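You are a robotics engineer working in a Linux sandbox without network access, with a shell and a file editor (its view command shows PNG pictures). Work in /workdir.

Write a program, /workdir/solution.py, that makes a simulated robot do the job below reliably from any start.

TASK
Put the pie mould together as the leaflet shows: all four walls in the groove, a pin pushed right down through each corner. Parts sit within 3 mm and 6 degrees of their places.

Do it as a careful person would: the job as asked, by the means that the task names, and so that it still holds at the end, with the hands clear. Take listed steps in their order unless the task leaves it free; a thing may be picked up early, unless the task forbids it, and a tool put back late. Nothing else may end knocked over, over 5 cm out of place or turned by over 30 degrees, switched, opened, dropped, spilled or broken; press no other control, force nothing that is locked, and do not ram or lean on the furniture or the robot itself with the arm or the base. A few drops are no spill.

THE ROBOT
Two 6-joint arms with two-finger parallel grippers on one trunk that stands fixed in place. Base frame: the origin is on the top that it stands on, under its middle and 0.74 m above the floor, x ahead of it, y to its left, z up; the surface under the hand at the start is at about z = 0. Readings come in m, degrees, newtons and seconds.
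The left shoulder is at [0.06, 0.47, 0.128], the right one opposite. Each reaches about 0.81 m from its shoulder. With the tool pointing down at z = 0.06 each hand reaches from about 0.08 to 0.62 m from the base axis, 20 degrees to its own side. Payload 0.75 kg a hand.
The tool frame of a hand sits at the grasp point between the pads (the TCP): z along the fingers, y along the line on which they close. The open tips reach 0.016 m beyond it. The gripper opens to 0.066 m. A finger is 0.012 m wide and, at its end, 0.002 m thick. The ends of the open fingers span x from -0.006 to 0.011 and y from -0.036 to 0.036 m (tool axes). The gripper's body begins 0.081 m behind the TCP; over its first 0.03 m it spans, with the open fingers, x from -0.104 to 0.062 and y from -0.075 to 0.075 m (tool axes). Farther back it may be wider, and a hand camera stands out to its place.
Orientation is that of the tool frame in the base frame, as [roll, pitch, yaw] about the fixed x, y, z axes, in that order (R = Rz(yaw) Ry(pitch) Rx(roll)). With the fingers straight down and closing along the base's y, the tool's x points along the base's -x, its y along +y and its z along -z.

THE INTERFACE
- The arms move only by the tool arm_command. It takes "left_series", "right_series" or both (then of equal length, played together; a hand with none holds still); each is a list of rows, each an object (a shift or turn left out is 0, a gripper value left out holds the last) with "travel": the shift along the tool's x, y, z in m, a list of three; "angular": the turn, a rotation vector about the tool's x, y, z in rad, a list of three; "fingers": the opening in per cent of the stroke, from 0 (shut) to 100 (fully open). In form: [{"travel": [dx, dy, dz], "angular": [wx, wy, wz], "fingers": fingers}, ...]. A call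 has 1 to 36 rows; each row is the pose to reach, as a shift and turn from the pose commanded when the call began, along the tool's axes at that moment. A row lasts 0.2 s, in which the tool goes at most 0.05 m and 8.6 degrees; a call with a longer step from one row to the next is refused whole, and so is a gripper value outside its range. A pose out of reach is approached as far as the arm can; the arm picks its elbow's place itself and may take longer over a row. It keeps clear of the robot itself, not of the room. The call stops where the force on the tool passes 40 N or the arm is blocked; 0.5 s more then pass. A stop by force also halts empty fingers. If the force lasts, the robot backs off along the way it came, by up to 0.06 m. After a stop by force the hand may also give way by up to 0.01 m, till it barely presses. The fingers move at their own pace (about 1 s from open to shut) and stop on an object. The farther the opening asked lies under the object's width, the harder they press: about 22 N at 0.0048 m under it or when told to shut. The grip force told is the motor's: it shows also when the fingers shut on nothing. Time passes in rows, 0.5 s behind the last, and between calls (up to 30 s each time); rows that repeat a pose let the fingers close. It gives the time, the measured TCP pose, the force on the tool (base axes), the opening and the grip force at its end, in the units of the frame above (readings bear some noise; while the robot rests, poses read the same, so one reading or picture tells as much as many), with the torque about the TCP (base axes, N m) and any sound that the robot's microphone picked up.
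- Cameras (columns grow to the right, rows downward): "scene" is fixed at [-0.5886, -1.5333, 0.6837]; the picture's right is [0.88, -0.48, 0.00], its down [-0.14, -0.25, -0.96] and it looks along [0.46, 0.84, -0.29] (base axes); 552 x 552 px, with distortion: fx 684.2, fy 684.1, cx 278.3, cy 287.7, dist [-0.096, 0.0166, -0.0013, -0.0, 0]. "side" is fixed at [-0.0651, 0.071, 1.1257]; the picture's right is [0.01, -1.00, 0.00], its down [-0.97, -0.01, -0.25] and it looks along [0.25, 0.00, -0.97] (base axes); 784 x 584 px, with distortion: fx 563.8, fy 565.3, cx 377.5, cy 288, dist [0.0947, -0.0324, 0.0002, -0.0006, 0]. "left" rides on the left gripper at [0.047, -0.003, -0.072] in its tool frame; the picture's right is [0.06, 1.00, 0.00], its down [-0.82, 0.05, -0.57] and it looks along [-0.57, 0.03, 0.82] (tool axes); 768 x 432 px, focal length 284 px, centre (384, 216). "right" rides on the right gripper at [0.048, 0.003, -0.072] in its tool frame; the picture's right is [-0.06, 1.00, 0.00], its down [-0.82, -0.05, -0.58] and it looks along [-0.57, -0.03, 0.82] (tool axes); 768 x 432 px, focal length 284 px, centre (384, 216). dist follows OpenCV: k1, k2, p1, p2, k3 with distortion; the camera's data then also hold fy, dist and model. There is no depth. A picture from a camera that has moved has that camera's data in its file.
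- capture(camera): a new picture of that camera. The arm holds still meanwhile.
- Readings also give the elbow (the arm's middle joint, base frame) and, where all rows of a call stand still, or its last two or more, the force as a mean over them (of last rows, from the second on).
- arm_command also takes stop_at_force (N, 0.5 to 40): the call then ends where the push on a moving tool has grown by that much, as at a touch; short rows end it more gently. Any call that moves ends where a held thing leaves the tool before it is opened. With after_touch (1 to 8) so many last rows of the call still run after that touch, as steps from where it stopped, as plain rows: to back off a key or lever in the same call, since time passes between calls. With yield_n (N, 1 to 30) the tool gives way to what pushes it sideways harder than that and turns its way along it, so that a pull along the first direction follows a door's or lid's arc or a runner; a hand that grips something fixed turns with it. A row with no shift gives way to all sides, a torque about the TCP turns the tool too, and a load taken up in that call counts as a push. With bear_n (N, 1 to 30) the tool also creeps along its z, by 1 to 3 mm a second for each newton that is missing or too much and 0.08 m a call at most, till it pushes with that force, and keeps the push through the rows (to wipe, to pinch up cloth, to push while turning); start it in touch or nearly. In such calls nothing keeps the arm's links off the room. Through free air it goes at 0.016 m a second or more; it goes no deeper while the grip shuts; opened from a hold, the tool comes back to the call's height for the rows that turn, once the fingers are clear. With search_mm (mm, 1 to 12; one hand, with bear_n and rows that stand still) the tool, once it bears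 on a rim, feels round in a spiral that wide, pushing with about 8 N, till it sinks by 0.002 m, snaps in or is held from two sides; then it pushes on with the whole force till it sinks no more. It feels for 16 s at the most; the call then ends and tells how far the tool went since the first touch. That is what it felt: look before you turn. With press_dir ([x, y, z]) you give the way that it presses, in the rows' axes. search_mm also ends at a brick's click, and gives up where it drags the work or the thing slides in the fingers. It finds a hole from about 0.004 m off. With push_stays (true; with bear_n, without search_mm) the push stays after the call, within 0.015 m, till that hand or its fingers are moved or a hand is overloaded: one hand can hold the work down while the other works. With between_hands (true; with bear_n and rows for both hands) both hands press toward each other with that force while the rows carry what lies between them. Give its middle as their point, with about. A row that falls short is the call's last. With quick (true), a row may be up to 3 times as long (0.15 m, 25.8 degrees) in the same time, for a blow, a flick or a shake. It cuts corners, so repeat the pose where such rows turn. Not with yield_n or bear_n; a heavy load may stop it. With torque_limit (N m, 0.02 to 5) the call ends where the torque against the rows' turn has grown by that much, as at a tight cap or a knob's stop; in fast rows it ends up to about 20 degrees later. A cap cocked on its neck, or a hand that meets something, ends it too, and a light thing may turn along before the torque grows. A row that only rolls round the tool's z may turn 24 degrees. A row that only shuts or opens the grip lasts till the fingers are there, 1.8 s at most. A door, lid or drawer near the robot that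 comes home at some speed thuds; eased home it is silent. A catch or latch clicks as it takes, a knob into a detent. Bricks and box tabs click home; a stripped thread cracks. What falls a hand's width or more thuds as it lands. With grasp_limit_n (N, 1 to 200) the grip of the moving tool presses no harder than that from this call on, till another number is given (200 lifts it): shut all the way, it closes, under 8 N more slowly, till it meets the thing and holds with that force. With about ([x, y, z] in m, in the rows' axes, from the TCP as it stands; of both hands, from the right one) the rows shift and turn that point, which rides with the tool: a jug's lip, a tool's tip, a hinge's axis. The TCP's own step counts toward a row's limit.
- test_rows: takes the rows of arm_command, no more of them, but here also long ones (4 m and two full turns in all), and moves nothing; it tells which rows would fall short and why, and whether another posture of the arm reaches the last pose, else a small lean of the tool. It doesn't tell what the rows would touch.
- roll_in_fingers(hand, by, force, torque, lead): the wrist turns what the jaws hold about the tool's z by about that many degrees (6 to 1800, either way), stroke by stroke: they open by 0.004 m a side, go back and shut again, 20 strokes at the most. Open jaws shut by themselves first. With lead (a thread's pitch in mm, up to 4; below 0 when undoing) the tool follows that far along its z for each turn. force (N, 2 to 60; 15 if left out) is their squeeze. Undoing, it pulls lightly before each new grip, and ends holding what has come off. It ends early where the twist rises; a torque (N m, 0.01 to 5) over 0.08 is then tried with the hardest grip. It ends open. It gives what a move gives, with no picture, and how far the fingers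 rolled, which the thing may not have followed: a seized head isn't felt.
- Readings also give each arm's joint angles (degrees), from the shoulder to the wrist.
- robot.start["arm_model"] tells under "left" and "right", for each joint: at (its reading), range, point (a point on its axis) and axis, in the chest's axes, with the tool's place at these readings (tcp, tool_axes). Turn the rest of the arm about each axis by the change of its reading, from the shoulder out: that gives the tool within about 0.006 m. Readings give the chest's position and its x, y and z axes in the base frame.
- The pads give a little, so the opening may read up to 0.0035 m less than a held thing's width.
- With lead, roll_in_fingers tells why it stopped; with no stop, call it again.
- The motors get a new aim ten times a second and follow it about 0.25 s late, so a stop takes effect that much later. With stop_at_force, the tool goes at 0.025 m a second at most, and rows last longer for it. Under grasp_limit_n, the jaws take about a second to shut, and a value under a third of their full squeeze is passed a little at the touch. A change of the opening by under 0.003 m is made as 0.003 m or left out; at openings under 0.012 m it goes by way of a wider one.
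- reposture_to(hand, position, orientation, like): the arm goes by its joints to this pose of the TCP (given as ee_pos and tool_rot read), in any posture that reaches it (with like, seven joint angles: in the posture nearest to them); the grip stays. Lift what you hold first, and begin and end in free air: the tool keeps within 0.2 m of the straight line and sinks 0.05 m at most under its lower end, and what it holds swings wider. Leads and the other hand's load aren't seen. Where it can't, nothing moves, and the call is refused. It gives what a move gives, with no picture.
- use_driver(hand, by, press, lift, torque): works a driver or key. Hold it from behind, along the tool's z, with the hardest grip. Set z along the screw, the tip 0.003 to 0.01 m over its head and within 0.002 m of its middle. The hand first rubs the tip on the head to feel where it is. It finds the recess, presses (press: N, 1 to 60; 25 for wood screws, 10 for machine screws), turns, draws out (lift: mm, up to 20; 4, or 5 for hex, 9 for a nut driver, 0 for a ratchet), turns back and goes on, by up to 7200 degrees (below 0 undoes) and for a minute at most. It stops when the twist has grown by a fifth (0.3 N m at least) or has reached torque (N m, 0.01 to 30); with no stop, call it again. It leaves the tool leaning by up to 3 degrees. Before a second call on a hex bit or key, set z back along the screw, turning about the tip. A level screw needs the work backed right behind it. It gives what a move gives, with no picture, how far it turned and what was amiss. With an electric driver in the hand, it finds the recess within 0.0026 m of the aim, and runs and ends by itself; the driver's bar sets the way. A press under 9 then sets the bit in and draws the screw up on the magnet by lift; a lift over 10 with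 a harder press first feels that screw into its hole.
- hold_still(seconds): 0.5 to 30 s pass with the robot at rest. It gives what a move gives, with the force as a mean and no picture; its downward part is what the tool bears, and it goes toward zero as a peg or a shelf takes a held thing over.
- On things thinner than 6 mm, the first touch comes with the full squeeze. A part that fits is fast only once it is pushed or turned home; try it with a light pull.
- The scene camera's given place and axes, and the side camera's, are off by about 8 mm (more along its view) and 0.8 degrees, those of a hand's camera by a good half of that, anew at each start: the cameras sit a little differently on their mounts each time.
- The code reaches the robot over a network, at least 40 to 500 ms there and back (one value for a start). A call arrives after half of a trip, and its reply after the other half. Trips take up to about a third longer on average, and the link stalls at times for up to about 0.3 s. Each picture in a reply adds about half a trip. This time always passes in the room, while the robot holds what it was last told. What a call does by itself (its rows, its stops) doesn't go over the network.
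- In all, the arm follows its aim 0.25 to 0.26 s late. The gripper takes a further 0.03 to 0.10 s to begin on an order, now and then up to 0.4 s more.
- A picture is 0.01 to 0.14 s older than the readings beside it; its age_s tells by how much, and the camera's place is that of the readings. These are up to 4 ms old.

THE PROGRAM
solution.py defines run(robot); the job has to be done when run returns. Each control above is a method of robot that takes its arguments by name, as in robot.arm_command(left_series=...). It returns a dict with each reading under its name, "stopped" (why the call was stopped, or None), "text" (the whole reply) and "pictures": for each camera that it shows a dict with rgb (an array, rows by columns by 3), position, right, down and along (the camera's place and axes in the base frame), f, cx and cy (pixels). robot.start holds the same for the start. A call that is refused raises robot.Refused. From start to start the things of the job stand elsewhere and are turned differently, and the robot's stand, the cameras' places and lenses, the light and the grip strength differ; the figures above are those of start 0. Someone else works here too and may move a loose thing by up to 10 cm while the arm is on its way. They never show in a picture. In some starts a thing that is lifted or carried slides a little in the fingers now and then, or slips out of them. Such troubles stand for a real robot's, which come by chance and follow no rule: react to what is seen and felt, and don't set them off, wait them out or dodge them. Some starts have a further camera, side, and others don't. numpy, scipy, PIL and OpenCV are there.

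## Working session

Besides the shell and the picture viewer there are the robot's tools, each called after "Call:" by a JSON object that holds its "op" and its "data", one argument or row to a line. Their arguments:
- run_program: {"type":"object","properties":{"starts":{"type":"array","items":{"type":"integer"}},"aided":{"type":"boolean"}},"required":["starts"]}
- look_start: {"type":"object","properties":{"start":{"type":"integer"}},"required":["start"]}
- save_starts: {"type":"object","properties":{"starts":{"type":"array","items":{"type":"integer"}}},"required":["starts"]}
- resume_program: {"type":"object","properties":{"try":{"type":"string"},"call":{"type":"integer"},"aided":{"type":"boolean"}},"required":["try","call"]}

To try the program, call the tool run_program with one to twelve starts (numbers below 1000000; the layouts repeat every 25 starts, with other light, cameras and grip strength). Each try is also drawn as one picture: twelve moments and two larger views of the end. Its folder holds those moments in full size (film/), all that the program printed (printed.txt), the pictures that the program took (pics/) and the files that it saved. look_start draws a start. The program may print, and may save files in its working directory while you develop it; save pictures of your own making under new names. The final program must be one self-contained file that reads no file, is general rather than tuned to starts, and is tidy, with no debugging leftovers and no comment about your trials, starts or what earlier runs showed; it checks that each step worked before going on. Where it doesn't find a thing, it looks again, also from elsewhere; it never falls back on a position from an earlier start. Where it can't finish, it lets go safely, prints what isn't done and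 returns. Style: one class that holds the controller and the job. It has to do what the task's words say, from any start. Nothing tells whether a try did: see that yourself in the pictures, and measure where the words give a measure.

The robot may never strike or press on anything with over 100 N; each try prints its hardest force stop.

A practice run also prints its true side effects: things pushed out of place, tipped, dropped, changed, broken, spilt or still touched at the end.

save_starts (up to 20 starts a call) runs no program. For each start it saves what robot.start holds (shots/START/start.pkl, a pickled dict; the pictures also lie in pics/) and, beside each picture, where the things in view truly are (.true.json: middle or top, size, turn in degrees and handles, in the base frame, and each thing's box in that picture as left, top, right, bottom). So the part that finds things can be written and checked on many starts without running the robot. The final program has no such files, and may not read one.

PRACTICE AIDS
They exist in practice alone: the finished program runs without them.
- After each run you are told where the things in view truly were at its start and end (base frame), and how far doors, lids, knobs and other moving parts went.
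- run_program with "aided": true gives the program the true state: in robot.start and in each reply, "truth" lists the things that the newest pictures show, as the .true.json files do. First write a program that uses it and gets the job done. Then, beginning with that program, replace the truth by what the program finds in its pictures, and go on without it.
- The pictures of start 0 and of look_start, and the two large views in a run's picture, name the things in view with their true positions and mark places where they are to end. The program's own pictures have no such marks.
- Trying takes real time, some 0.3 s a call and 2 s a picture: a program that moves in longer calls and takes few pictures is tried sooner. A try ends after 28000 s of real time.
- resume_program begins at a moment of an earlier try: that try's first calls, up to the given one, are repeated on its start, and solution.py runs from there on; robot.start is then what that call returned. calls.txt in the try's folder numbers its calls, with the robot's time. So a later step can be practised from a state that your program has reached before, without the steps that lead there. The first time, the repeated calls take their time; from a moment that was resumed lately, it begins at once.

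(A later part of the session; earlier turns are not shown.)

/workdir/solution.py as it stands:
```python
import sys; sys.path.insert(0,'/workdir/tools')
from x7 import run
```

```bash
cd /workdir; cat src/c_vision.py src/f_plan.py
```

```text
# ---------------------------------------------------------------- fitting shapes to pictures

EDGE_TRUST = 1.5


def make_view(picture):
    """A picture made ready for measuring: undistorted, with a plane for yellowness, the dark arms and fingers masked."""
    rgb, f = np.ascontiguousarray(picture['rgb'][..., :3], np.uint8), picture['f']
    focal, centre = np.array([f, picture.get('fy', f)]), np.array([picture['cx'], picture['cy']]) - 0.5
    if picture.get('dist') is not None:
        matrix = np.array([[focal[0], 0, centre[0]], [0, focal[1], centre[1]], [0, 0, 1]])
        rgb = cv2.undistort(rgb, matrix, np.array(picture['dist'], float))
    image = cv2.GaussianBlur(rgb.astype(np.float32), (0, 0), 0.6)
    peak = image.max(2)
    dark = (peak < 0.33 * np.percentile(peak, 80)).astype(np.uint8)
    _, patch, sizes, _ = cv2.connectedComponentsWithStats(cv2.morphologyEx(dark, cv2.MORPH_OPEN, np.ones((13, 13), np.uint8)))
    bulk = ((sizes[patch, cv2.CC_STAT_AREA] > 2500) & (patch > 0)).astype(np.uint8)
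    dark &= cv2.dilate(bulk, np.ones((21, 21), np.uint8))
    image = np.dstack([image, 70 * np.log((image[..., 1] + 14) / (image[..., 2] + 14))])
    dark &= 1 - cv2.dilate((image[..., 3] > 95).astype(np.uint8), np.ones((11, 11), np.uint8))
    axes = Rotation.from_matrix(np.array([picture['right'], picture['down'], picture['along']], float).T).as_matrix()
    return SimpleNamespace(image=image, focal=focal, centre=centre, pose=frame(picture['position'], axes), maps=None,
                           blocked=cv2.dilate(dark, np.ones((5, 5), np.uint8)))


def pixels(view, points):
    return points[..., :2] / np.maximum(points[..., 2:], 1e-3) * view.focal + view.centre


def rays(view, uv):
    uv = np.asarray(uv, float)
    return np.concatenate([(uv - view.centre) / view.focal, np.ones(uv.shape[:-1] + (1,))], -1)


def sample(image, uv):
    uv = uv.astype(np.float32)
    return cv2.remap(image, uv[..., 0], uv[..., 1], cv2.INTER_LINEAR, borderMode=cv2.BORDER_REPLICATE)


def in_sight(view, uv, margin=3):
    height, width = view.blocked.shape
    inside = ((uv > margin) & (uv < (width - 1 - margin, height - 1 - margin))).all(-1)
    at = np.clip(np.rint(uv), 0, (width - 1, height - 1)).astype(int)
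    return inside & (view.blocked[at[..., 1], at[..., 0]] == 0)


def hidden(points, scene):
    """Which points (camera frame) lie behind a box of the scene, a list of (name, pose in the camera frame)."""
    result = np.zeros(len(points), bool)
    for name, pose in scene:
        boxes, back = SHAPES[name].boxes, inv(pose)
        way = points @ back[:3, :3].T + 1e-12
        reach = (boxes[None] - back[:3, 3]) / way[:, None, None]
        enter, leave = reach.min(2).max(2), reach.max(2).min(2)
        result |= ((enter < leave) & (leave > 0) & (enter < 1 - 0.7 * MM / norm(points, axis=1)[:, None])).any(1)
    return result


def samples_of(view, pose, members, others):
    """The unhidden edge samples of members, a list of (name, pose within pose), and how they move with pose."""
    placed = [(name, pose @ within) for name, within in members]
    rows = []
    for name, at in placed:
        row = outline(SHAPES[name], inv(at)[:3, 3])
        rows.append(np.c_[carry(at, row[:, :3]), row[:, 3:6] @ at[:3, :3].T, row[:, 6:9] @ at[:3, :3].T, row[:, 9:]])
    rows = np.vstack(rows)
    rows = rows[(rows[:, 2] > 0.02) & (np.abs(pixels(view, rows[:, :3]) - view.centre) < view.centre + 40).all(1)]
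    rows = rows[~hidden(rows[:, :3], placed + others)]
    points = rows[:, :3]
    lens = (np.eye(3)[:2] - (points[:, :2] / points[:, 2:])[..., None] * Z) * view.focal[:, None] / points[:, 2:, None]
    along, inward = np.einsum('nkc,nc->nk', lens, rows[:, 3:6]), np.einsum('nkc,nc->nk', lens, rows[:, 6:9])
    length = norm(along, axis=1) + 1e-9
    normal = along[:, ::-1] * (1, -1) / length[:, None]
    normal *= np.where((normal * inward).sum(1) < 0, -1, 1)[:, None]
    shift = lens @ pose[:3, :3]
    return SimpleNamespace(uv=pixels(view, points), normal=normal, kind=rows[:, 9].astype(int),
                           weight=rows[:, 10] * np.clip(length * MM, 0.1, 1.0),
                           slope=np.concatenate([shift, np.cross(carry(inv(pose), points)[:, None], shift)], 2))


def contrast(step, kind):
    """How much a colour step across an edge (samples, places, planes) looks like that kind of edge."""
    signed = np.einsum('npc,nc->np', step, CHANNELS[np.minimum(kind, BRASS)])
    return np.where((kind == ANY)[:, None], norm(step[..., :3], axis=2) * 0.6, signed)


def find_edges(view, found, reach):
    """For each sample the offset along its normal to the likeliest edge, and that edge's clearness from 0 to 1."""
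    if not len(found.uv):
        return np.zeros(0), np.zeros(0)
    places = np.arange(-reach - 1.5, reach + 1.51, 0.5)
    line = found.uv[:, None] + places[None, :, None] * found.normal[:, None]
    along = found.normal[:, None, ::-1] * (1, -1)
    profile = (sample(view.image, line - along) + sample(view.image, line) + sample(view.image, line + along)) / 3
    response, places = contrast(profile[:, 2:] - profile[:, :-2], found.kind), places[1:-1]
    before, middle, after = response[:, :-2], response[:, 1:-1], response[:, 2:]
    clear = np.where((middle >= before) & (middle > after) & in_sight(view, line[:, 2:-2]),
                     np.clip((middle - 2) / (np.abs(middle) + 6), 0, 1), 0)
    best = (clear * np.exp(-(places[1:-1] / reach) ** 2)).argmax(1)
    a, b, c = (values[np.arange(len(best)), best] for values in (before, middle, after))
    offset = places[1:-1][best] + 0.5 * np.clip(0.5 * (a - c) / np.minimum(a - 2 * b + c, -1e-6), -0.5, 0.5)
    return offset, clear[np.arange(len(best)), best]


def edge_maps(view):
    """Half-size maps of how near each kind of edge lies, for 12 directions and three degrees of blur."""
    if view.maps is None:
        free = (1 - view.blocked).astype(np.float32)
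        slopes = [[cv2.Sobel(view.image @ channel, -1, dx, 1 - dx, scale=1 / 8) * free for dx in (1, 0)]
                  for channel in CHANNELS]
        maps = np.array([[cv2.dilate(gx * math.cos(a) + gy * math.sin(a), np.ones((2, 2), np.uint8), anchor=(0, 0))[::2, ::2]
                          for a in np.arange(12) * math.pi / 6] for gx, gy in slopes])
        maps = np.clip((maps - 2) / (np.abs(maps) + 8), 0, 1)
        either = maps[:BRASS].max(0)
        maps = np.array([*maps, np.maximum(either, np.roll(either, 6, 0))])
        maps = (maps * 255).astype(np.uint8).reshape(60, *maps.shape[2:])
        view.maps = [np.array([np.maximum(cv2.blur(cv2.dilate(m, np.ones((size, size), np.uint8)), (size, size)),
                                          view.blocked[::2, ::2] * 70) for m in maps]) for size in (5, 3, 1)]
    return view.maps


def rough_guesses(view, found, root, count):
    """The best few distinct motions, in units of the prior, from a random search over it."""
    random = np.random.default_rng(0)
    pick = random.random(len(found.uv)) * len(found.uv) < 260
    slope, weight = found.slope[pick] @ root, found.weight[pick]
    flat = slope.reshape(-1, 6)
    layer = found.kind[pick] * 12 + np.rint(np.arctan2(*found.normal[pick].T[::-1]) * 6 / math.pi).astype(int) % 12
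    power, modes = np.linalg.eigh(flat.T @ flat / len(flat))
    swarm = random.normal(size=(5000, 6))
    swarm[0] = 0
    for blur, jitter in ((0, 4.0), (0, 2.5), (1, 1.5), (1, 1.0), (2, 0.0)):
        maps = edge_maps(view)[blur]
        limit = np.array(maps.shape[:0:-1]) - 1
        at = np.clip(np.rint((found.uv[pick] + np.tensordot(swarm, slope, (1, 2))) / 2 - 0.25), 0, limit).astype(np.int32)
        inside = ((at > 0) & (at < limit)).all(2)
        score = np.where(inside, maps[layer, at[..., 1], at[..., 0]], 70) @ weight / 255 - 0.7 * (swarm ** 2).sum(1)
        swarm = swarm[np.argsort(-score)[:80]]
        if jitter:
            step = np.minimum(jitter / np.sqrt(np.maximum(power, 1e-9)), 0.5)
            swarm = np.r_[swarm, np.repeat(swarm, 20, 0) + (random.normal(size=(1600, 6)) * step) @ modes.T * 0.7]
    chosen = []
    for guess in swarm:
        if len(chosen) < count and all(np.sqrt(np.mean((flat @ (guess - other)) ** 2)) > 1.5 for other in chosen):
            chosen.append(guess)
    return chosen


def polish(view, pose, members, others, root, x, reaches):
    """Robust least squares on the distances between sampled and seen edges."""
    for reach in reaches:
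        found = samples_of(view, pose @ motion(root @ x), members, others)
        offset, clear = find_edges(view, found, reach)
        rows, step = np.einsum('nkp,nk->np', found.slope, found.normal) @ root, 0 * x
        for _ in range(6):
            trust = clear * found.weight / (1 + ((offset - rows @ step) / (0.3 * reach)) ** 2) * EDGE_TRUST / reach
            firmness = rows.T @ (rows * trust[:, None]) + np.eye(6)
            step = np.linalg.solve(firmness, rows.T @ (trust * offset) - x)
        x = x + step
    visible = found.weight * in_sight(view, found.uv)
    seen = visible.sum()
    match = (visible * clear * np.exp(-((offset - rows @ step) / 1.1) ** 2)).sum() / max(seen, 1e-6)
    return SimpleNamespace(x=x, pose=pose @ motion(root @ x), cover=root @ inv(firmness) @ root.T, seen=seen, match=match,
                           score=(match - 0.25) * seen - 1.5 * x @ x)


def fit(view, pose, members, others, cover):
    """Where a rigid group lies that is expected at pose (camera frame), give or take a motion of covariance cover."""
    root = np.linalg.cholesky(cover + 1e-12 * np.eye(6))
    found = samples_of(view, pose, members, others)
    starts = [np.zeros(6)] + (rough_guesses(view, found, root, 3) if len(found.uv) else [])
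    best = max((polish(view, pose, members, others, root, x, (4, 3, 2)) for x in starts), key=lambda result: result.score)
    return polish(view, pose, members, others, root, best.x, (2, 1.5, 1.5))


# ---------------------------------------------------------------- searching the table

def colour_map(view, wooden):
    """From -1 to 1: how much each pixel looks like wood (or else like steel or paper) rather than the red table."""
    logs = np.log(cv2.blur(view.image, (3, 3))[..., :3] + 8)
    thing = np.clip((logs[..., 1] - logs[..., 0] + 0.5) / 0.12, -1, 1)
    yellow = np.clip((logs[..., 0] - logs[..., 2] - 0.42) / 0.12, -1, 1)
    return np.minimum(thing, 0.45 + 0.55 * (yellow if wooden else -yellow)) * (1 - view.blocked)


def likely_places(view, camera, model, xs, ys, yaws, count):
    """The level poses, best first with their scores, at which a shape's colour fills its outline and ends there."""
    (_, _, low), (half_x, half_y, high) = SHAPES[model].bounds
    z = max((low + high) / 2, high - 0.02)
    inside = np.array([(a * (half_x - 0.01), b * (half_y - 0.01), z) for a in np.linspace(-1, 1, 7) for b in (-1, -0.33, 0.33, 1)])
    ring = oblong(half_x / MM + 16, half_y / MM + 16, z / MM, 0, step=(half_x + half_y) / MM / 7)[:, :3]
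    points = carry(SHAPES[model].lean, np.vstack([inside, ring]))
    weights = np.r_[np.full(len(inside), 0.55 / len(inside)), np.full(len(ring), -0.45 / len(ring))]
    colours, back = colour_map(view, model not in ('base', 'leaflet')), inv(camera)
    cells = np.array([(x, y, 0) for x in xs for y in ys])
    centres, scores = carry(back, cells).astype(np.float32), []
    for yaw in yaws:
        uv = pixels(view, centres[:, None] + (points @ (back[:3, :3] @ turn(Z * yaw)).T).astype(np.float32)).astype(np.float32)
        scores.append(cv2.remap(colours, uv[..., 0], uv[..., 1], cv2.INTER_NEAREST) @ weights)
    scores, places = np.array(scores), []
    for _ in range(count):
        i, j = np.unravel_index(scores.argmax(), scores.shape)
        places.append((level(*cells[j], yaws[i]), scores[i, j]))
        scores[np.ix_(np.abs(wrap(yaws - yaws[i], math.pi)) < 25 * DEG, norm(cells - cells[j], axis=1) < 0.03)] = -1
    return places

    # ------------------------------------------------------------ planning

    def obstacles(self, without=()):
        loads = [arm.load for arm in self.arms.values()]
        return ROBOT_PARTS + [(self.pose(name) @ SHAPES[thing.model].lean, SHAPES[thing.model].bounds, 0.0)
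                              for name, thing in self.things.items()
                              if thing.model not in (None, 'fingers') and name not in loads and name not in without]

    def balls(self, hand):
        """The balls of a gripper and of the lower edge of what it holds."""
        arm = self.arms[hand]
        balls = hand_balls(arm.opening)
        if arm.load:
            (low, _, _), (high, _, _) = SHAPES[self.things[arm.load].model].bounds
            points = carry(self.between(hand, arm.load), np.outer(np.linspace(low, high, 9), X))
            balls = np.vstack([balls, np.c_[points, np.full(len(points), 0.025)]])
        return balls

    def travel(self, hand, goal, opening=None):
        """Swing to a pose, over or round whatever is in the way."""
        start, end = backward(hand, self.pose(hand)), backward(hand, goal)
        length = max(norm(self.pose(hand)[:3, 3] - goal[:3, 3]) / 0.022, np.abs(end - start).max() / (6 * DEG))
        shares = np.sin(np.linspace(0, math.pi / 2, int(length * 1.3) + 4)[1:]) ** 2
        plain = np.array([forward(hand, start + share * (end - start)) for share in shares])
        arch = np.sin(shares * math.pi)[:, None] ** 0.6
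        inward = (SHOULDERS[hand] - plain[:, :3, 3]) * (1, 1, 0)
        ways = [(lift, pull) for lift in (0, 0.02, 0.04, 0.07, 0.11) for pull in (0, 0.15, 0.3)]
        routes = np.array([plain] * len(ways))
        for route, (lift, pull) in zip(routes, ways):
            route[:, :3, 3] += arch * (lift * Z + pull * inward)
        costs = (crowding(routes, self.balls(hand), self.obstacles()) + strain(hand, routes)).sum(1) + np.dot(ways, (10, 3))
        return self.follow(hand, [self.joints_for(hand, pose) for pose in routes[costs.argmin()]], opening)

    def park(self, hand):
        """Bring a hand back to its own side, clear of the other's work."""
        if self.miss(hand, RESTS[hand]) > 0.06:
            self.travel(hand, RESTS[hand])

    def awkwardness(self, hand, places, kind, obstacles):
        """For places of a part, the cost of holding it there and above: axes for the tilt and the side are added."""
        holds = np.array([[side @ pointing_down(kind.grasp, 0, tilt) for side in (frame(), HALF_TURN)] for tilt in TILTS])
        low = places[..., None, None, :, :] @ holds
        high, balls = frame(kind.hover * Z) @ low, hand_balls(kind.opening)
        costs = strain(hand, high) + crowding(low, balls, obstacles) + crowding(high, balls, obstacles)
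        return costs + TILTS[:, None] * 0.6, holds

    def choose_grasp(self, hand, part, seat):
        """The tool's pose on a part that suits both where the part is and where it goes."""
        kind, obstacles = KINDS[self.things[part].model], self.obstacles([part])
        here, holds = self.awkwardness(hand, self.pose(part), kind, obstacles)
        there, _ = self.awkwardness(hand, self.pose('base') @ seat, kind, obstacles)
        costs = here + there.min(1, keepdims=True)
        return holds[np.unravel_index(costs.argmin(), costs.shape)]

    def site_costs(self, sites):
        """How hard it would be to build the mould with its base at each of these poses."""
        obstacles, costs = self.obstacles(self.family('base')), 0
        for model, kind in KINDS.items():
            seated, _ = self.awkwardness(self.hands[model], sites[:, None] @ np.array(kind.seats), kind, obstacles)
            costs = costs + seated.min((2, 3)).max(1)
        return costs

    def family(self, name):
        return [name] + [other for other, thing in self.things.items() if thing.parent == name and thing.model]

    def plan_slide(self):
        """The hand, its pose on the base's lip and the base's way to a better site; None if it lies well enough."""
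        start, obstacles = self.pose('base'), self.obstacles(self.family('base'))
        best, plan = self.site_costs(start[None])[0] - 0.5, None
        if best < 0.5:
            return None
        x, y, yaw = start[0, 3], start[1, 3], yaw_of(start)
        moves = np.array([(to_x - x, to_y - y, swing) for to_x in np.arange(0.1, max(x, 0.2) + 0.01, 0.015)
                          for to_y in np.arange(-0.09, 0.091, 0.015) for swing in np.radians(np.arange(-90, 91, 10))])
        sites = np.array([level(x + dx, y + dy, 0, yaw + swing) for dx, dy, swing in moves])
        rim = oblong(106, 51, 7, 0, step=20)[:, :3]
        rim = np.c_[np.vstack([rim, np.array([(a * 106, b * 51, 7) for a in (1, -1) for b in (1, -1)]) * MM]), np.full(len(rim) + 4, 0.016)]
        costs = self.site_costs(sites) + 3 * crowding(sites, rim, obstacles) + 3 * norm(moves[:, :2], axis=1) + 0.3 * np.abs(moves[:, 2])
        shares, allowed = np.linspace(0, 1, 37), crowding(start, rim, obstacles)
        lips = np.array([side @ pointing_down((0, -0.0435, 0.021), facing) for side in (frame(), HALF_TURN) for facing in (0, math.pi)])
        for index in np.argsort(costs)[:60]:
            dx, dy, swing = moves[index]
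            for bow, timing in [(bow, timing) for bow in (0, 0.03, 0.06) for timing in (1, 0.5, 2)]:
                way = np.array([level(x + s * dx + bow * math.sin(s * math.pi), y + s * dy, 0, yaw + swing * s ** timing) for s in shares])
                cost = costs[index] + 3 * max(crowding(way, rim, obstacles).max() - allowed, 0) + 3 * bow
                for hand in [hand for hand in HANDS if cost < best and not self.arms[hand].load]:
                    held = way[:, None] @ lips
                    effort = (strain(hand, frame(0.03 * Z) @ held) + crowding(held, hand_balls(0.01), obstacles)).max(0)
                    if cost + 0.5 * effort.min() < best:
                        best, plan = cost + 0.5 * effort.min(), (hand, lips[effort.argmin()], way)
        return plan
```

```bash
cd /workdir; cat src/g_find.py; cat tools/xl5.py tools/devsol.py tools/log.sh tools/rel.py tools/build.py
```

```text
    # ------------------------------------------------------------ finding things

    def stock(self, station):
        """The parts that are fitted together with a station; walls on the base may lean, and are measured apart."""
        return [] if station == 'base' else self.family(station)[1:]

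    def contents(self, station):
        """The shapes that make up a station, with their poses in it; a store not seen before is taken to be full."""
        if station in self.things:
            return [(self.things[name].model, self.between(station, name)) for name in self.family(station)]
        return [(station, frame())] + [(model, slot) for model, kind in KINDS.items() if kind.store == station for slot in kind.slots]

    def search(self, view, station, known, xs, ys, yaws=np.radians(np.arange(0, 180, 7.5))):
        """The best fit of a station to a view, anywhere on a grid that the known stations leave free; or None."""
        camera, slope = self.pose(view.camera), self.sensitivity(view.camera, None)
        others = [(model, self.between(view.camera, name) @ within) for name in known for model, within in self.contents(name)]
        others += [(self.things[arm.load].model, self.between(view.camera, arm.load)) for arm in self.arms.values() if arm.load]
        tilt = math.sqrt(np.trace(slope[3:5] @ self.cover @ slope[3:5].T) / 2) / DEG
        results = []
        for place, colour in likely_places(view, camera, station, xs, ys, yaws, 4):
            if colour > 0.35 and all(norm((self.pose(name) - place)[:2, 3]) > 0.07 for name in known):
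                ray = inv(place)[:3] @ camera[:, 3]
                height = np.r_[0, 0, 1, place[1, 3], -place[0, 3], 0] @ slope
                depth = np.r_[ray / ray[2], 0, 0, 0] * math.sqrt(height @ self.cover @ height)
                cover = np.diag(spread((10, 10, 0.5), (tilt, tilt, 5)) ** 2) + np.outer(depth, depth)
                result = fit(view, inv(camera) @ place, self.contents(station), others, cover)
                seen = camera @ result.pose
                foot = camera[:3, 3] + (seen - camera)[:3, 3] * camera[2, 3] / (camera - seen)[2, 3]
                result.place, result.merit = level(*foot[:2], 0, yaw_of(seen)), colour + result.match
                results += [result] if result.match > 0.33 and result.seen > 40 else []
        return max(results, key=lambda result: result.merit, default=None)

    def put_on_table(self, station, place):
        """Enter a station at a place, the same way round as before, or for the first time with all its parts."""
        if station in self.things:
            place = max((place, place @ HALF_TURN), key=lambda pose: np.trace(pose[:2, :2].T @ self.pose(station)[:2, :2]))
        parts = [] if station in self.things else self.contents(station)[1:]
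        self.attach(station, None, place, STATION_ERROR, station)
        for number, (model, slot) in enumerate(parts):
            self.attach(f'{model} {number + 1}', station, slot, KINDS[model].play, model)
            self.things[f'{model} {number + 1}'].slot = slot

    def views(self):
        """Views of the table: from the side camera, where there is one, and then from ever more lookouts of the hands."""
        if 'side' in self.robot.start['pictures']:
            yield self.look('side')
        for hand, lookout in LOOKOUTS:
            self.park(OTHER[hand])
            self.travel(hand, lookout, None if self.arms[hand].load else STROKE)
            yield self.look(hand)

    def find(self, stations, cameras=()):
        """Look until these stations are found and these cameras have been used; be less choosy with each view."""
        missing, unused, best = list(stations), {camera + ' camera' for camera in cameras}, {}
        for hand in HANDS:
            self.park(hand)
        for count, view in enumerate(self.views()):
            known = [name for name in STATIONS if name in self.things and name not in missing]
            for name in known:
                self.observe(view, name, self.stock(name), 0.45)
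            found = {name: self.search(view, name, known, np.arange(-0.1, 0.44, 0.01), np.arange(-0.5, 0.5, 0.01)) for name in missing}
            for name in sorted(filter(found.get, found), key=lambda name: -found[name].merit):
                place = found[name].place
                if found[name].merit > 1.3 - 0.05 * count and all(norm((self.pose(other) - place)[:2, 3]) > 0.07 for other in known):
                    self.put_on_table(name, place)
                    if self.observe(view, name, self.stock(name)).good:
                        missing.remove(name)
                        known.append(name)
            leaflet = self.search(view, 'leaflet', [], np.arange(0.3, 0.6, 0.01), np.arange(-0.35, 0.35, 0.01),
                                  np.radians(np.arange(-130, -49, 4))) if cameras else None
            if leaflet and leaflet.merit > best.get('leaflet', 0.9):
                best['leaflet'] = leaflet.merit
                self.attach('leaflet', None, leaflet.place, np.zeros(6), 'leaflet')
            unused.discard(view.camera)
            if not missing and not unused:
                return
        raise RuntimeError('not found: ' + ', '.join(missing))

    def locate(self, view, station):
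        """Observe a station on arriving over it. It may have been moved meanwhile: then find it anew and start over."""
        before, group = self.pose(station), self.stock(station)
        steps = np.arange(-0.12, 0.125, 0.008)
        found = self.search(view, station, [name for name in STATIONS if name != station], before[0, 3] + steps, before[1, 3] + steps)
        rival = found.match - 0.08 if found and found.merit > 1.15 and norm((found.place - before)[:2, 3]) > 0.015 else 0
        if self.observe(view, station, group, max(0.28, rival)).good:
            return
        if found and found.merit > 1.1:
            self.put_on_table(station, found.place)
            if self.observe(view, station, group).good:
                if norm((self.pose(station) - before)[:2, 3]) < 0.015:
                    return
                raise RuntimeError(f'the {station} has been moved')
        self.mislaid.add(station)
        raise RuntimeError(f'the {station} is not where it was')
from dv import *
from lay import things as lay_things
def put_stations(s,L,sig=.3):
    t=lay_things(L)
    for n,k in (('base','mould base'),('narrow rack',)*2,('wide rack',)*2,('pin block',)*2):
        if k in t: p=level(*t[k][0]['centre'][:2],0,t[k][0]['yaw']*DEG)
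        else:
            w={'pin block':'corner pin','wide rack':'long mould wall','narrow rack':'short mould wall'}[k]
            q=np.array([x['centre'][:2] for x in t[w]]); p=level(*q.mean(0),0,t[w][0]['yaw']*DEG)
        s.attach(n,None,p,STATION_ERROR*sig,n)
    for m,k in KINDS.items():
        for i,slot in enumerate(k.slots): s.attach(f'{m} {i}',k.store,slot,k.play,m)
    if 'leaflet' in t and 'leaflet' in SHAPES:
        x=t['leaflet'][0]; s.attach('leaflet',None,level(*x['centre'][:2],0,x['yaw']*DEG),STATION_ERROR*.1,'leaflet')
    s.hands={m:'left' if s.pose(k.store)[1,3]>0 else 'right' for m,k in KINDS.items()}
class Fake:
    def __init__(s,i): s.start=pickle.load(open(f'/workdir/shots/{i}/start.pkl','rb'))
class Dev(MouldJob):
    n=0; quiet=False; step=''
    def observe(s,view,name,group=(),least=.33,**k):
        before=s.between(view.camera,name); t=time.time()
        slope=s.sensitivity(view.camera,name); rec=dict(cam=view.camera,at=view.pose[:3,3],name=name,pose=before,cover=slope@s.cover@slope.T+np.diag(spread(.1,.04)**2),step=s.step,parent=s.things[name].parent,
            members=[(s.things[m].model,s.between(name,m)) for m in (name,*group)],others=[(t_.model,s.between(view.camera,o)) for o,t_ in s.things.items() if t_.model and o!=name and o not in group])
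        r=MouldJob.observe(s,view,name,group,least,**k)
        rec.update(match=r.match,result=r.pose,n=getattr(view,'n',s.n+1)); pickle.dump(rec,open('fits.pkl','ab'))
        if not hasattr(view,'im'): s.n+=1; view.im=canvas(view); view.n=s.n
        members=[(s.things[m].model,s.between(name,m)) for m in (name,*group)]
        others=[(t_.model,s.between(view.camera,o)) for o,t_ in s.things.items() if t_.model and o!=name and o not in group]
        dots(view.im,view,r.pose,members,others); cv2.imwrite(f'o{view.n:03d}.jpg',view.im)
        s.log(f'  o{view.n} {view.camera[0]} {name} m {r.match:.2f} n {r.seen:.0f} |x| {norm(r.x):.1f} d',mm(six_of(inv(before)@r.pose)).round(1),'' if r.good else 'BAD')
        return r
    def log(s,*a): print(*a,file=open('log.txt','a'))
    def follow(s,hand,path,*a,**k):
        r=MouldJob.follow(s,hand,path,*a,**k); A=s.arms[hand]; P=forward(hand,A.q); G=forward(hand,path[-1])
        s.log(f'    f {hand[0]} {len(path)} err',mm(np.r_[carry(P,Z*.08)-carry(G,Z*.08),turn_vector(P[:3,:3]@G[:3,:3].T)]).round(1),A.force,A.width,f'z {P[2,3]:.3f} e {A.q[2]/DEG:.0f}','' if r else 'STOP')
        return r
    def grip(s,hand,*a,**k):
        MouldJob.grip(s,hand,*a,**k); s.log('   grip',hand[0],a,s.arms[hand].width,s.arms[hand].force)
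    def trim(s,h,goal,point,*a,**k):
        r=MouldJob.trim(s,h,goal,point,*a,**k); P=s.pose(h)
        s.log('   trim',mm(np.r_[carry(P,point)-carry(goal,point),turn_vector(P[:3,:3]@goal[:3,:3].T)]).round(1)); return r
    def inspect(s,hand,station,parts=(),*a,**k):
        r=MouldJob.inspect(s,hand,station,parts,*a,**k)
        for p in parts if station=='base' else ():
            s.log('REL',p,min((mm(s.offset(p,seat)).round(1) for seat in KINDS[s.things[p].model].seats),key=lambda e:norm(e[:2])))
        return r
    def search(s,view,station,*a,**k):
        r=MouldJob.search(s,view,station,*a,**k)
        s.log('  search',view.camera[0],station,r and f'merit {r.merit:.2f} m {r.match:.2f} n {r.seen:.0f} at {(r.place[:2,3]*1000).round()} {yaw_of(r.place)/DEG:.0f}'); return r
    def back_off(s):
        s.log('!! SETBACK',sys.exc_info()[1]); s.truth(''); return MouldJob.back_off(s)
    def truth(s,name,c='side'):
        t=[(x['name'][:5],x['centre'],x['yaw'],x['tilt']) for x in s.robot.capture(camera=c).get('truth',[]) if name in x['name']] if 'truth' in s.robot.start else None; s.log('truth',name,t); return t
    def tilts(s):
        if 'truth' in s.robot.start:
            b=s.pose('base')[:2,3]
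            s.log('TILTS',[(x['name'][:5],x['centre'],x['tilt']) for x in s.robot.capture(camera='side').get('truth',[]) if 'wall' in x['name'] and norm(x['centre'][:2]-b)<.12])
def _trace(n):
    f=getattr(MouldJob,n)
    def g(s,*a,**k):
        s.step=n; s.log('>>',n,*[x for x in a if isinstance(x,(str,list))]); r=f(s,*a,**k)
        if n in ('seat_wall','straighten','oversee'): s.tilts()
        return r
    setattr(Dev,n,g)
for _n in ('slide_base','fetch','seat_wall','seat_pin','straighten','put_back','oversee','find'): _trace(_n)
import sys; sys.path.insert(0,'/workdir/tools')
from xl5 import *
def run(robot):
    s=Dev(robot)
    try: s.run()
    except SystemExit as e: print('EXIT',e); s.truth('','scene')
    s.truth('')
# log.sh RUNPATTERN [width]: log.txt without the quiet moves
cut -c1-${2:-150} /workdir/runs/$1*/log.txt | awk '!/^    f/ || /STOP/ || /\] \[ *-?[0-9.]+ +-?[0-9.]+ +-?([5-9]|[1-9][0-9])\.[0-9 ]*\]/' | tr -s ' '
import sys,glob,re
f=glob.glob(f'/workdir/runs/{sys.argv[1]}*/log.txt')[0]; out=''
for l in open(f):
    l=re.sub(r' +',' ',l.strip())
    if l.startswith('>> fetch') and 'pin' in l and len(sys.argv)<3: break
    if l.startswith(('>> seat','>> stra','>> overs','!!')): out+='\n'+l[3:].replace(' wall','').replace("'",'')[:28]+': '
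    elif l.startswith('REL'):
        v=[float(x) for x in l[l.index('[')+1:-1].split()]
        out+=f'{l[4]}{l[l.index("[")-2]}({v[0]:g},{v[1]:g},{v[2]:.0f},L{v[3]:g}) '
    elif l.startswith('TILTS'): out+='T '+' '.join(f'{n[0]}{t}' for n,c,t in eval(l[6:]))
print(out)
import glob,sys
def source(): return ''.join(open(f).read() for f in sorted(glob.glob('/workdir/src/[a-z]_*.py')))
if __name__=='__main__': open(sys.argv[1] if len(sys.argv)>1 else '/workdir/tools/built.py','w').write(source())
```

```bash
cd /workdir; python tools/build.py /workdir/solution.py; python tools/build.py; python -c "import solution"; cat tools/dv.py | head -40; cat tools/x7.py
```

```text
import sys,json,pickle,time,glob,os
sys.path.insert(0,'/workdir/tools')
from mont import mont
from build import source
_src=source(); open('built_used.py','w').write(_src); exec(compile(_src,os.path.abspath('built_used.py'),'exec'))
np.set_printoptions(precision=2,suppress=True,linewidth=200)
def pic(f):
    j=json.load(open(f[:-4]+'.json')); j['rgb']=cv2.imread(f)[...,::-1]; return j
def canvas(view,sc=2):
    im=np.clip(view.image[...,:3],0,255).astype('u1')[...,::-1].copy()
    im[view.blocked>0]=(im[view.blocked>0]*.7+(50,0,0)).astype('u1')
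    return cv2.resize(im,None,fx=sc,fy=sc,interpolation=cv2.INTER_CUBIC)
def dots(im,view,pose,members,others,sc=2):
    s=samples_of(view,pose,members,others); o,c=find_edges(view,s,1.5)
    for u,oo,cc,v in zip(s.uv,o,c,in_sight(view,s.uv)):
        if v:
            u=(u+.5)*sc-.5
            cv2.circle(im,(int(u[0]*8),int(u[1]*8)),7,(0,255,0) if cc>.25 and abs(oo)<1 else (255,0,255),-1,cv2.LINE_AA,3)
    return im
def mm(six): return np.r_[six[:3]*1000,six[3:]/DEG].round(2)
def rpose(r,h): return frame(r[h+'_ee_pos'],Rotation.from_euler('xyz',r[h+'_tool_rot'],degrees=True).as_matrix())
from xl5 import *
class T(Dev):
    def seat_wall(s,hand,wall,seat):
        kind=s.kind(wall); aside=.009 if kind is KINDS['long wall'] else 0.
        goal=lambda x,y,z: s.goal_for(hand,s.pose('base')@seat@frame((x,y,z)))
        s.doubt(wall,SLIDE); s.approach(hand,'base',lambda:goal(0,aside,0),(kind.hover,(kind.hover+.02)/2,.02),[wall])
        s.follow(hand,s.line(hand,goal(0,0,.018),.0015))
        if wall[-1]=='1':
          for stir in (0,.0028,.004):
            out=[]
            for x,y in ((0,0),(1.5,0),(-1.5,0),(0,1.5),(0,-1.5),(1.5,1.5),(-1.5,-1.5),(0,0)):
                x*=MM;y*=MM
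                s.settle(hand,goal(x,y,.017),2.5*MM,pace=.004); s.doubt(wall,SLIDE); s.inspect(hand,'base',[wall]); s.aim(hand,goal(x,y,.016))
                s.lower(hand,goal(x,y,.003),stir); s.lower(hand,goal(x,y,-.002)); s.inspect(hand,'base',[wall])
                c=carry(s.pose(wall),Z*.04); t=min([x for x in s.robot.capture(camera='side')['truth'] if 'wall' in x['name']],key=lambda x:norm(x['centre']-c))
                out.append(f"{t['centre'][2]*1000-44:.0f}/{s.height_off(wall,seat)*1000:.0f}")
                s.rise(hand,.012,.004)
            print(wall,stir,*out)
        s.rise(hand,.07)
        Dev.seat_wall(s,hand,wall,seat)
        if wall=='long wall 1': raise SystemExit
def run(robot):
    try: T(robot).run()
    except SystemExit: pass
```

Call:
{"op": "run_program", "data": {
  "starts": [60,61,62]
}}

```text
start 60: the program ran to its end; ended at 909 s after 407 calls; force stops 0; side effects: none; picture: runs/025_start60/film.png
truly, at the start (base frame, m): mould base middle [0.209, 0.012, 0.007], turned -86.0 degrees; short mould wall middle [0.167, -0.207, 0.052], turned -115.0 degrees; long mould wall middle [0.003, 0.22, 0.052], turned -111.0 degrees; short mould wall middle [0.221, -0.232, 0.052], turned -115.0 degrees; long mould wall middle [0.059, 0.198, 0.052], turned -111.0 degrees; corner pin middle [0.049, -0.097, 0.058], turned -84.0 degrees; corner pin middle [0.052, -0.142, 0.058], turned -84.0 degrees; corner pin middle [0.056, -0.187, 0.058], turned -84.0 degrees; corner pin middle [0.062, -0.235, 0.058], turned -84.0 degrees; leaflet middle [0.443, -0.001, 0.133], turned -107.0 degrees; narrow rack middle [0.194, -0.219, 0.015], turned -115.0 degrees; pin block middle [0.056, -0.166, 0.018], turned -84.0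 degrees; wide rack middle [0.031, 0.209, 0.015], turned -111.0 degrees
truly, at the end (base frame, m): mould base middle [0.189, -0.041, 0.007], turned -57.0 degrees; short mould wall middle [0.138, 0.037, 0.044], turned -146.0 degrees; long mould wall middle [0.158, -0.062, 0.044], turned -57.0 degrees; short mould wall middle [0.24, -0.118, 0.044], turned -146.0 degrees; long mould wall middle [0.22, -0.02, 0.044], turned -57.0 degrees; corner pin middle [0.05, -0.102, 0.058], turned -84.0 degrees; corner pin middle [0.166, 0.036, 0.06], turned -53.0 degrees; corner pin middle [0.271, -0.097, 0.058], turned -56.0 degrees; corner pin middle [0.107, 0.016, 0.058], turned -53.0 degrees; narrow rack middle [0.194, -0.22, 0.015], turned -115.0 degrees
Setback: the base is not where it was.
Setback: the base is not where it was.
Setback: the base is not where it was.
Setback: the base is not where it was.
Setback: the base is not where it was.
Setback: the base is not where it was.
Setback: the base is not where it was.
Setback: pin 3 has slipped out of the fingers.
Setback: pin 3 is not in its place in the pin block.
Not finished: a pin could not be put in.

start 61: the program ran to its end; ended at 861 s after 386 calls; force stops 0; side effects: none; picture: runs/025_start61/film.png
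truly, at the start (base frame, m): mould base middle [0.154, 0.055, 0.007], turned -74.0 degrees; short mould wall middle [0.246, -0.178, 0.052], turned -100.0 degrees; long mould wall middle [0.201, 0.399, 0.052], turned -114.0 degrees; short mould wall middle [0.305, -0.188, 0.052], turned -100.0 degrees; long mould wall middle [0.256, 0.374, 0.052], turned -114.0 degrees; corner pin middle [0.091, -0.152, 0.058], turned -113.0 degrees; corner pin middle [0.071, -0.192, 0.058], turned -113.0 degrees; corner pin middle [0.053, -0.234, 0.058], turned -113.0 degrees; corner pin middle [0.034, -0.278, 0.058], turned -113.0 degrees; narrow rack middle [0.275, -0.183, 0.015], turned -100.0 degrees; leaflet middle [0.459, 0.169, 0.133], turned -92.0 degrees; wide rack middle [0.228, 0.386, 0.015], turned -114.0 degrees; pin block middle [0.063, -0.215, 0.018], turned -113.0 degrees
truly, at the end (base frame, m): mould base middle [0.153, -0.017, 0.007], turned -66.0 degrees; short mould wall middle [0.115, 0.066, 0.044], turned -155.0 degrees; long mould wall middle [0.12, -0.033, 0.044], turned -65.0 degrees; short mould wall middle [0.192, -0.101, 0.044], turned -155.0 degrees; long mould wall middle [0.187, -0.001, 0.044], turned -66.0 degrees; corner pin middle [0.159, -0.117, 0.058], turned -65.0 degrees; corner pin middle [0.148, 0.083, 0.058], turned -65.0 degrees; corner pin middle [0.225, -0.086, 0.058], turned -65.0 degrees; corner pin middle [0.082, 0.051, 0.058], turned -64.0 degrees; wide rack middle [0.227, 0.387, 0.015], turned -114.0 degrees; narrow rack middle [0.272, -0.183, 0.015], turned -99.0 degrees; leaflet middle [0.459, 0.169, 0.133], turned -92.0 degrees; pin block middle [0.061, -0.218, 0.018], turned -113.0 degrees
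The mould is together.

start 62: the program ran to its end; ended at 656 s after 333 calls; force stops 0; side effects: none; picture: runs/025_start62/film.png
truly, at the start (base frame, m): mould base middle [0.24, 0.035, 0.007], turned 118.0 degrees; short mould wall middle [0.139, 0.231, 0.052], turned 92.0 degrees; long mould wall middle [0.064, -0.212, 0.052], turned 93.0 degrees; short mould wall middle [0.079, 0.229, 0.052], turned 92.0 degrees; long mould wall middle [0.004, -0.215, 0.052], turned 93.0 degrees; corner pin middle [0.254, 0.253, 0.058], turned 95.0 degrees; corner pin middle [0.253, 0.298, 0.058], turned 95.0 degrees; corner pin middle [0.249, 0.343, 0.058], turned 95.0 degrees; corner pin middle [0.245, 0.391, 0.058], turned 95.0 degrees; pin block middle [0.249, 0.322, 0.018], turned 95.0 degrees; narrow rack middle [0.109, 0.23, 0.015], turned 92.0 degrees; wide rack middle [0.034, -0.214, 0.015], turned 93.0 degrees
truly, at the end (base frame, m): mould base middle [0.17, 0.066, 0.007], turned 90.0 degrees; short mould wall middle [0.17, -0.026, 0.044], turned 179.0 degrees; long mould wall middle [0.207, 0.066, 0.044], turned 90.0 degrees; short mould wall middle [0.172, 0.158, 0.044], turned 180.0 degrees; long mould wall middle [0.134, 0.067, 0.044], turned 90.0 degrees; corner pin middle [0.259, 0.219, 0.031], turned -86.0 degrees; corner pin middle [0.253, 0.299, 0.058], turned 95.0 degrees; corner pin middle [0.249, 0.343, 0.058], turned 95.0 degrees; corner pin middle [0.245, 0.391, 0.058], turned 95.0 degrees; pin block middle [0.249, 0.322, 0.018], turned 95.0 degrees; narrow rack middle [0.109, 0.23, 0.015], turned 92.0 degrees
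Setback: short wall 1 has tipped.
Setback: pin 1 is not in its place in the pin block.
Setback: pin 1 is not in its place in the pin block.
Setback: pin 1 is not in its place in the pin block.
Setback: pin 1 is not in its place in the pin block.
Setback: pin 1 is not in its place in the pin block.
Setback: pin 1 is not in its place in the pin block.
Setback: pin 1 is not in its place in the pin block.
Setback: pin 1 is not in its place in the pin block.
Not finished: a pin could not be put in.
```

View /workdir/runs/025_start60/film.png

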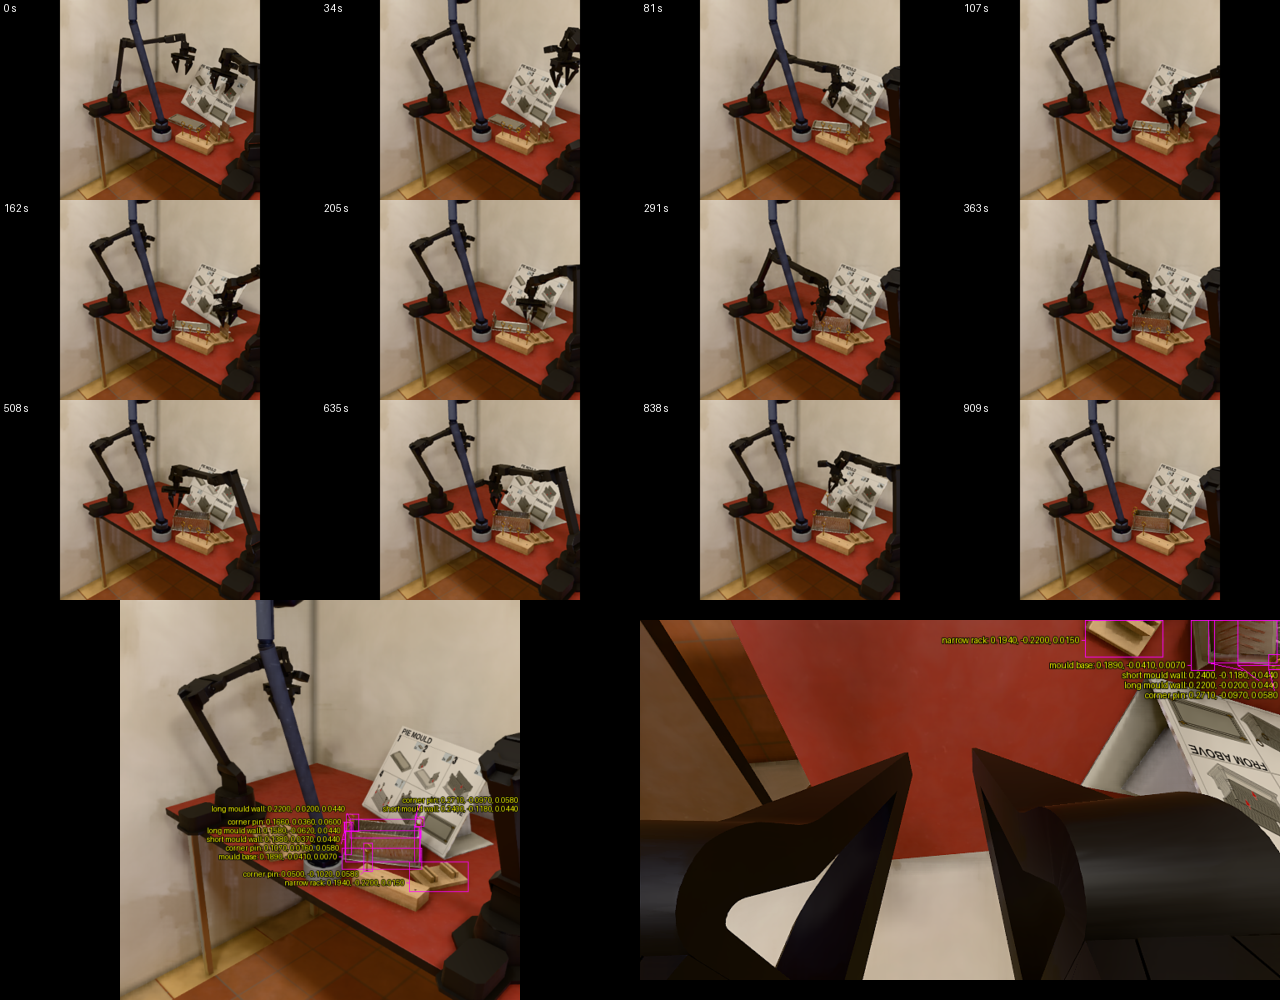

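```bash
cd /workdir; cp tools/devsol.py solution.py; ls runs/025_start60 runs/025_start60/pics | head -30; tail -5 runs/025_start60/calls.txt
```

```text
runs/025_start60:
calls.txt
film
film.png
pics
printed.txt
solution.py

runs/025_start60/pics:
000_left.json
000_left.png
000_right.json
000_right.png
000_scene.json
000_scene.png
000_side.json
000_side.png
002_left.json
002_left.png
005_right.json
005_right.png
006_side.json
006_side.png
009_left.json
009_left.png
013_right.json
013_right.png
019_left.json
019_left.png
021_left.json
403 896.2 s capture
404 899.0 s arm_command
405 899.3 s capture
406 903.0 s arm_command
407 909.3 s arm_command
```

Call:
{"op": "run_program", "data": {
  "starts": [60,62],
  "aided": true
}}

```text
start 60: the program ran to its end; ended at 850 s after 418 calls; force stops 0; side effects: none; picture: runs/026_start60/film.png
truly, at the start (base frame, m): mould base middle [0.209, 0.012, 0.007], turned -86.0 degrees; short mould wall middle [0.167, -0.207, 0.052], turned -115.0 degrees; long mould wall middle [0.003, 0.22, 0.052], turned -111.0 degrees; short mould wall middle [0.221, -0.232, 0.052], turned -115.0 degrees; long mould wall middle [0.059, 0.198, 0.052], turned -111.0 degrees; corner pin middle [0.049, -0.097, 0.058], turned -84.0 degrees; corner pin middle [0.052, -0.142, 0.058], turned -84.0 degrees; corner pin middle [0.056, -0.187, 0.058], turned -84.0 degrees; corner pin middle [0.062, -0.235, 0.058], turned -84.0 degrees; leaflet middle [0.443, -0.001, 0.133], turned -107.0 degrees; narrow rack middle [0.194, -0.219, 0.015], turned -115.0 degrees; pin block middle [0.056, -0.166, 0.018], turned -84.0 degrees; wide rack middle [0.031, 0.209, 0.015], turned -111.0 degrees
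truly, at the end (base frame, m): mould base middle [0.19, -0.046, 0.007], turned -57.0 degrees; short mould wall middle [0.14, 0.032, 0.044], turned -147.0 degrees; long mould wall middle [0.159, -0.066, 0.044], turned -57.0 degrees; short mould wall middle [0.241, -0.122, 0.044], turned -148.0 degrees; long mould wall middle [0.222, -0.026, 0.044], turned -57.0 degrees; corner pin middle [0.05, -0.101, 0.058], turned -84.0 degrees; corner pin middle [0.625, -0.479, 0.004], turned -142.0 degrees; corner pin middle [0.272, -0.103, 0.058], turned -57.0 degrees; corner pin middle [0.109, 0.01, 0.058], turned -57.0 degrees; narrow rack middle [0.194, -0.219, 0.015], turned -115.0 degrees
Setback: the base is not where it was.
Setback: the base is not where it was.
Setback: the base is not where it was.
Setback: pin 3 has slipped out of the fingers.
Setback: pin 3 is not in its place in the pin block.
Setback: pin 3 is not in its place in the pin block.
Setback: pin 3 is not in its place in the pin block.
Setback: pin 3 is not in its place in the pin block.
Setback: pin 3 is not in its place in the pin block.
Not finished: a pin could not be put in.

start 62: the program ran to its end; ended at 773 s after 437 calls; force stops 0; side effects: none; picture: runs/026_start62/film.png
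truly, at the start (base frame, m): mould base middle [0.24, 0.035, 0.007], turned 118.0 degrees; short mould wall middle [0.139, 0.231, 0.052], turned 92.0 degrees; long mould wall middle [0.064, -0.212, 0.052], turned 93.0 degrees; short mould wall middle [0.079, 0.229, 0.052], turned 92.0 degrees; long mould wall middle [0.004, -0.215, 0.052], turned 93.0 degrees; corner pin middle [0.254, 0.253, 0.058], turned 95.0 degrees; corner pin middle [0.253, 0.298, 0.058], turned 95.0 degrees; corner pin middle [0.249, 0.343, 0.058], turned 95.0 degrees; corner pin middle [0.245, 0.391, 0.058], turned 95.0 degrees; pin block middle [0.249, 0.322, 0.018], turned 95.0 degrees; narrow rack middle [0.109, 0.23, 0.015], turned 92.0 degrees; wide rack middle [0.034, -0.214, 0.015], turned 93.0 degrees
truly, at the end (base frame, m): mould base middle [0.172, 0.066, 0.007], turned 89.0 degrees; short mould wall middle [0.17, -0.025, 0.044], turned 178.0 degrees; long mould wall middle [0.209, 0.066, 0.044], turned 89.0 degrees; short mould wall middle [0.174, 0.158, 0.044], turned 179.0 degrees; long mould wall middle [0.135, 0.068, 0.044], turned 89.0 degrees; corner pin middle [0.137, 0.16, 0.058], turned 88.0 degrees; corner pin middle [0.206, -0.027, 0.058], turned 90.0 degrees; corner pin middle [0.211, 0.158, 0.058], turned 89.0 degrees; corner pin middle [0.133, -0.023, 0.058], turned 89.0 degrees; pin block middle [0.247, 0.323, 0.018], turned 96.0 degrees; narrow rack middle [0.108, 0.23, 0.015], turned 92.0 degrees
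The mould is together.
```

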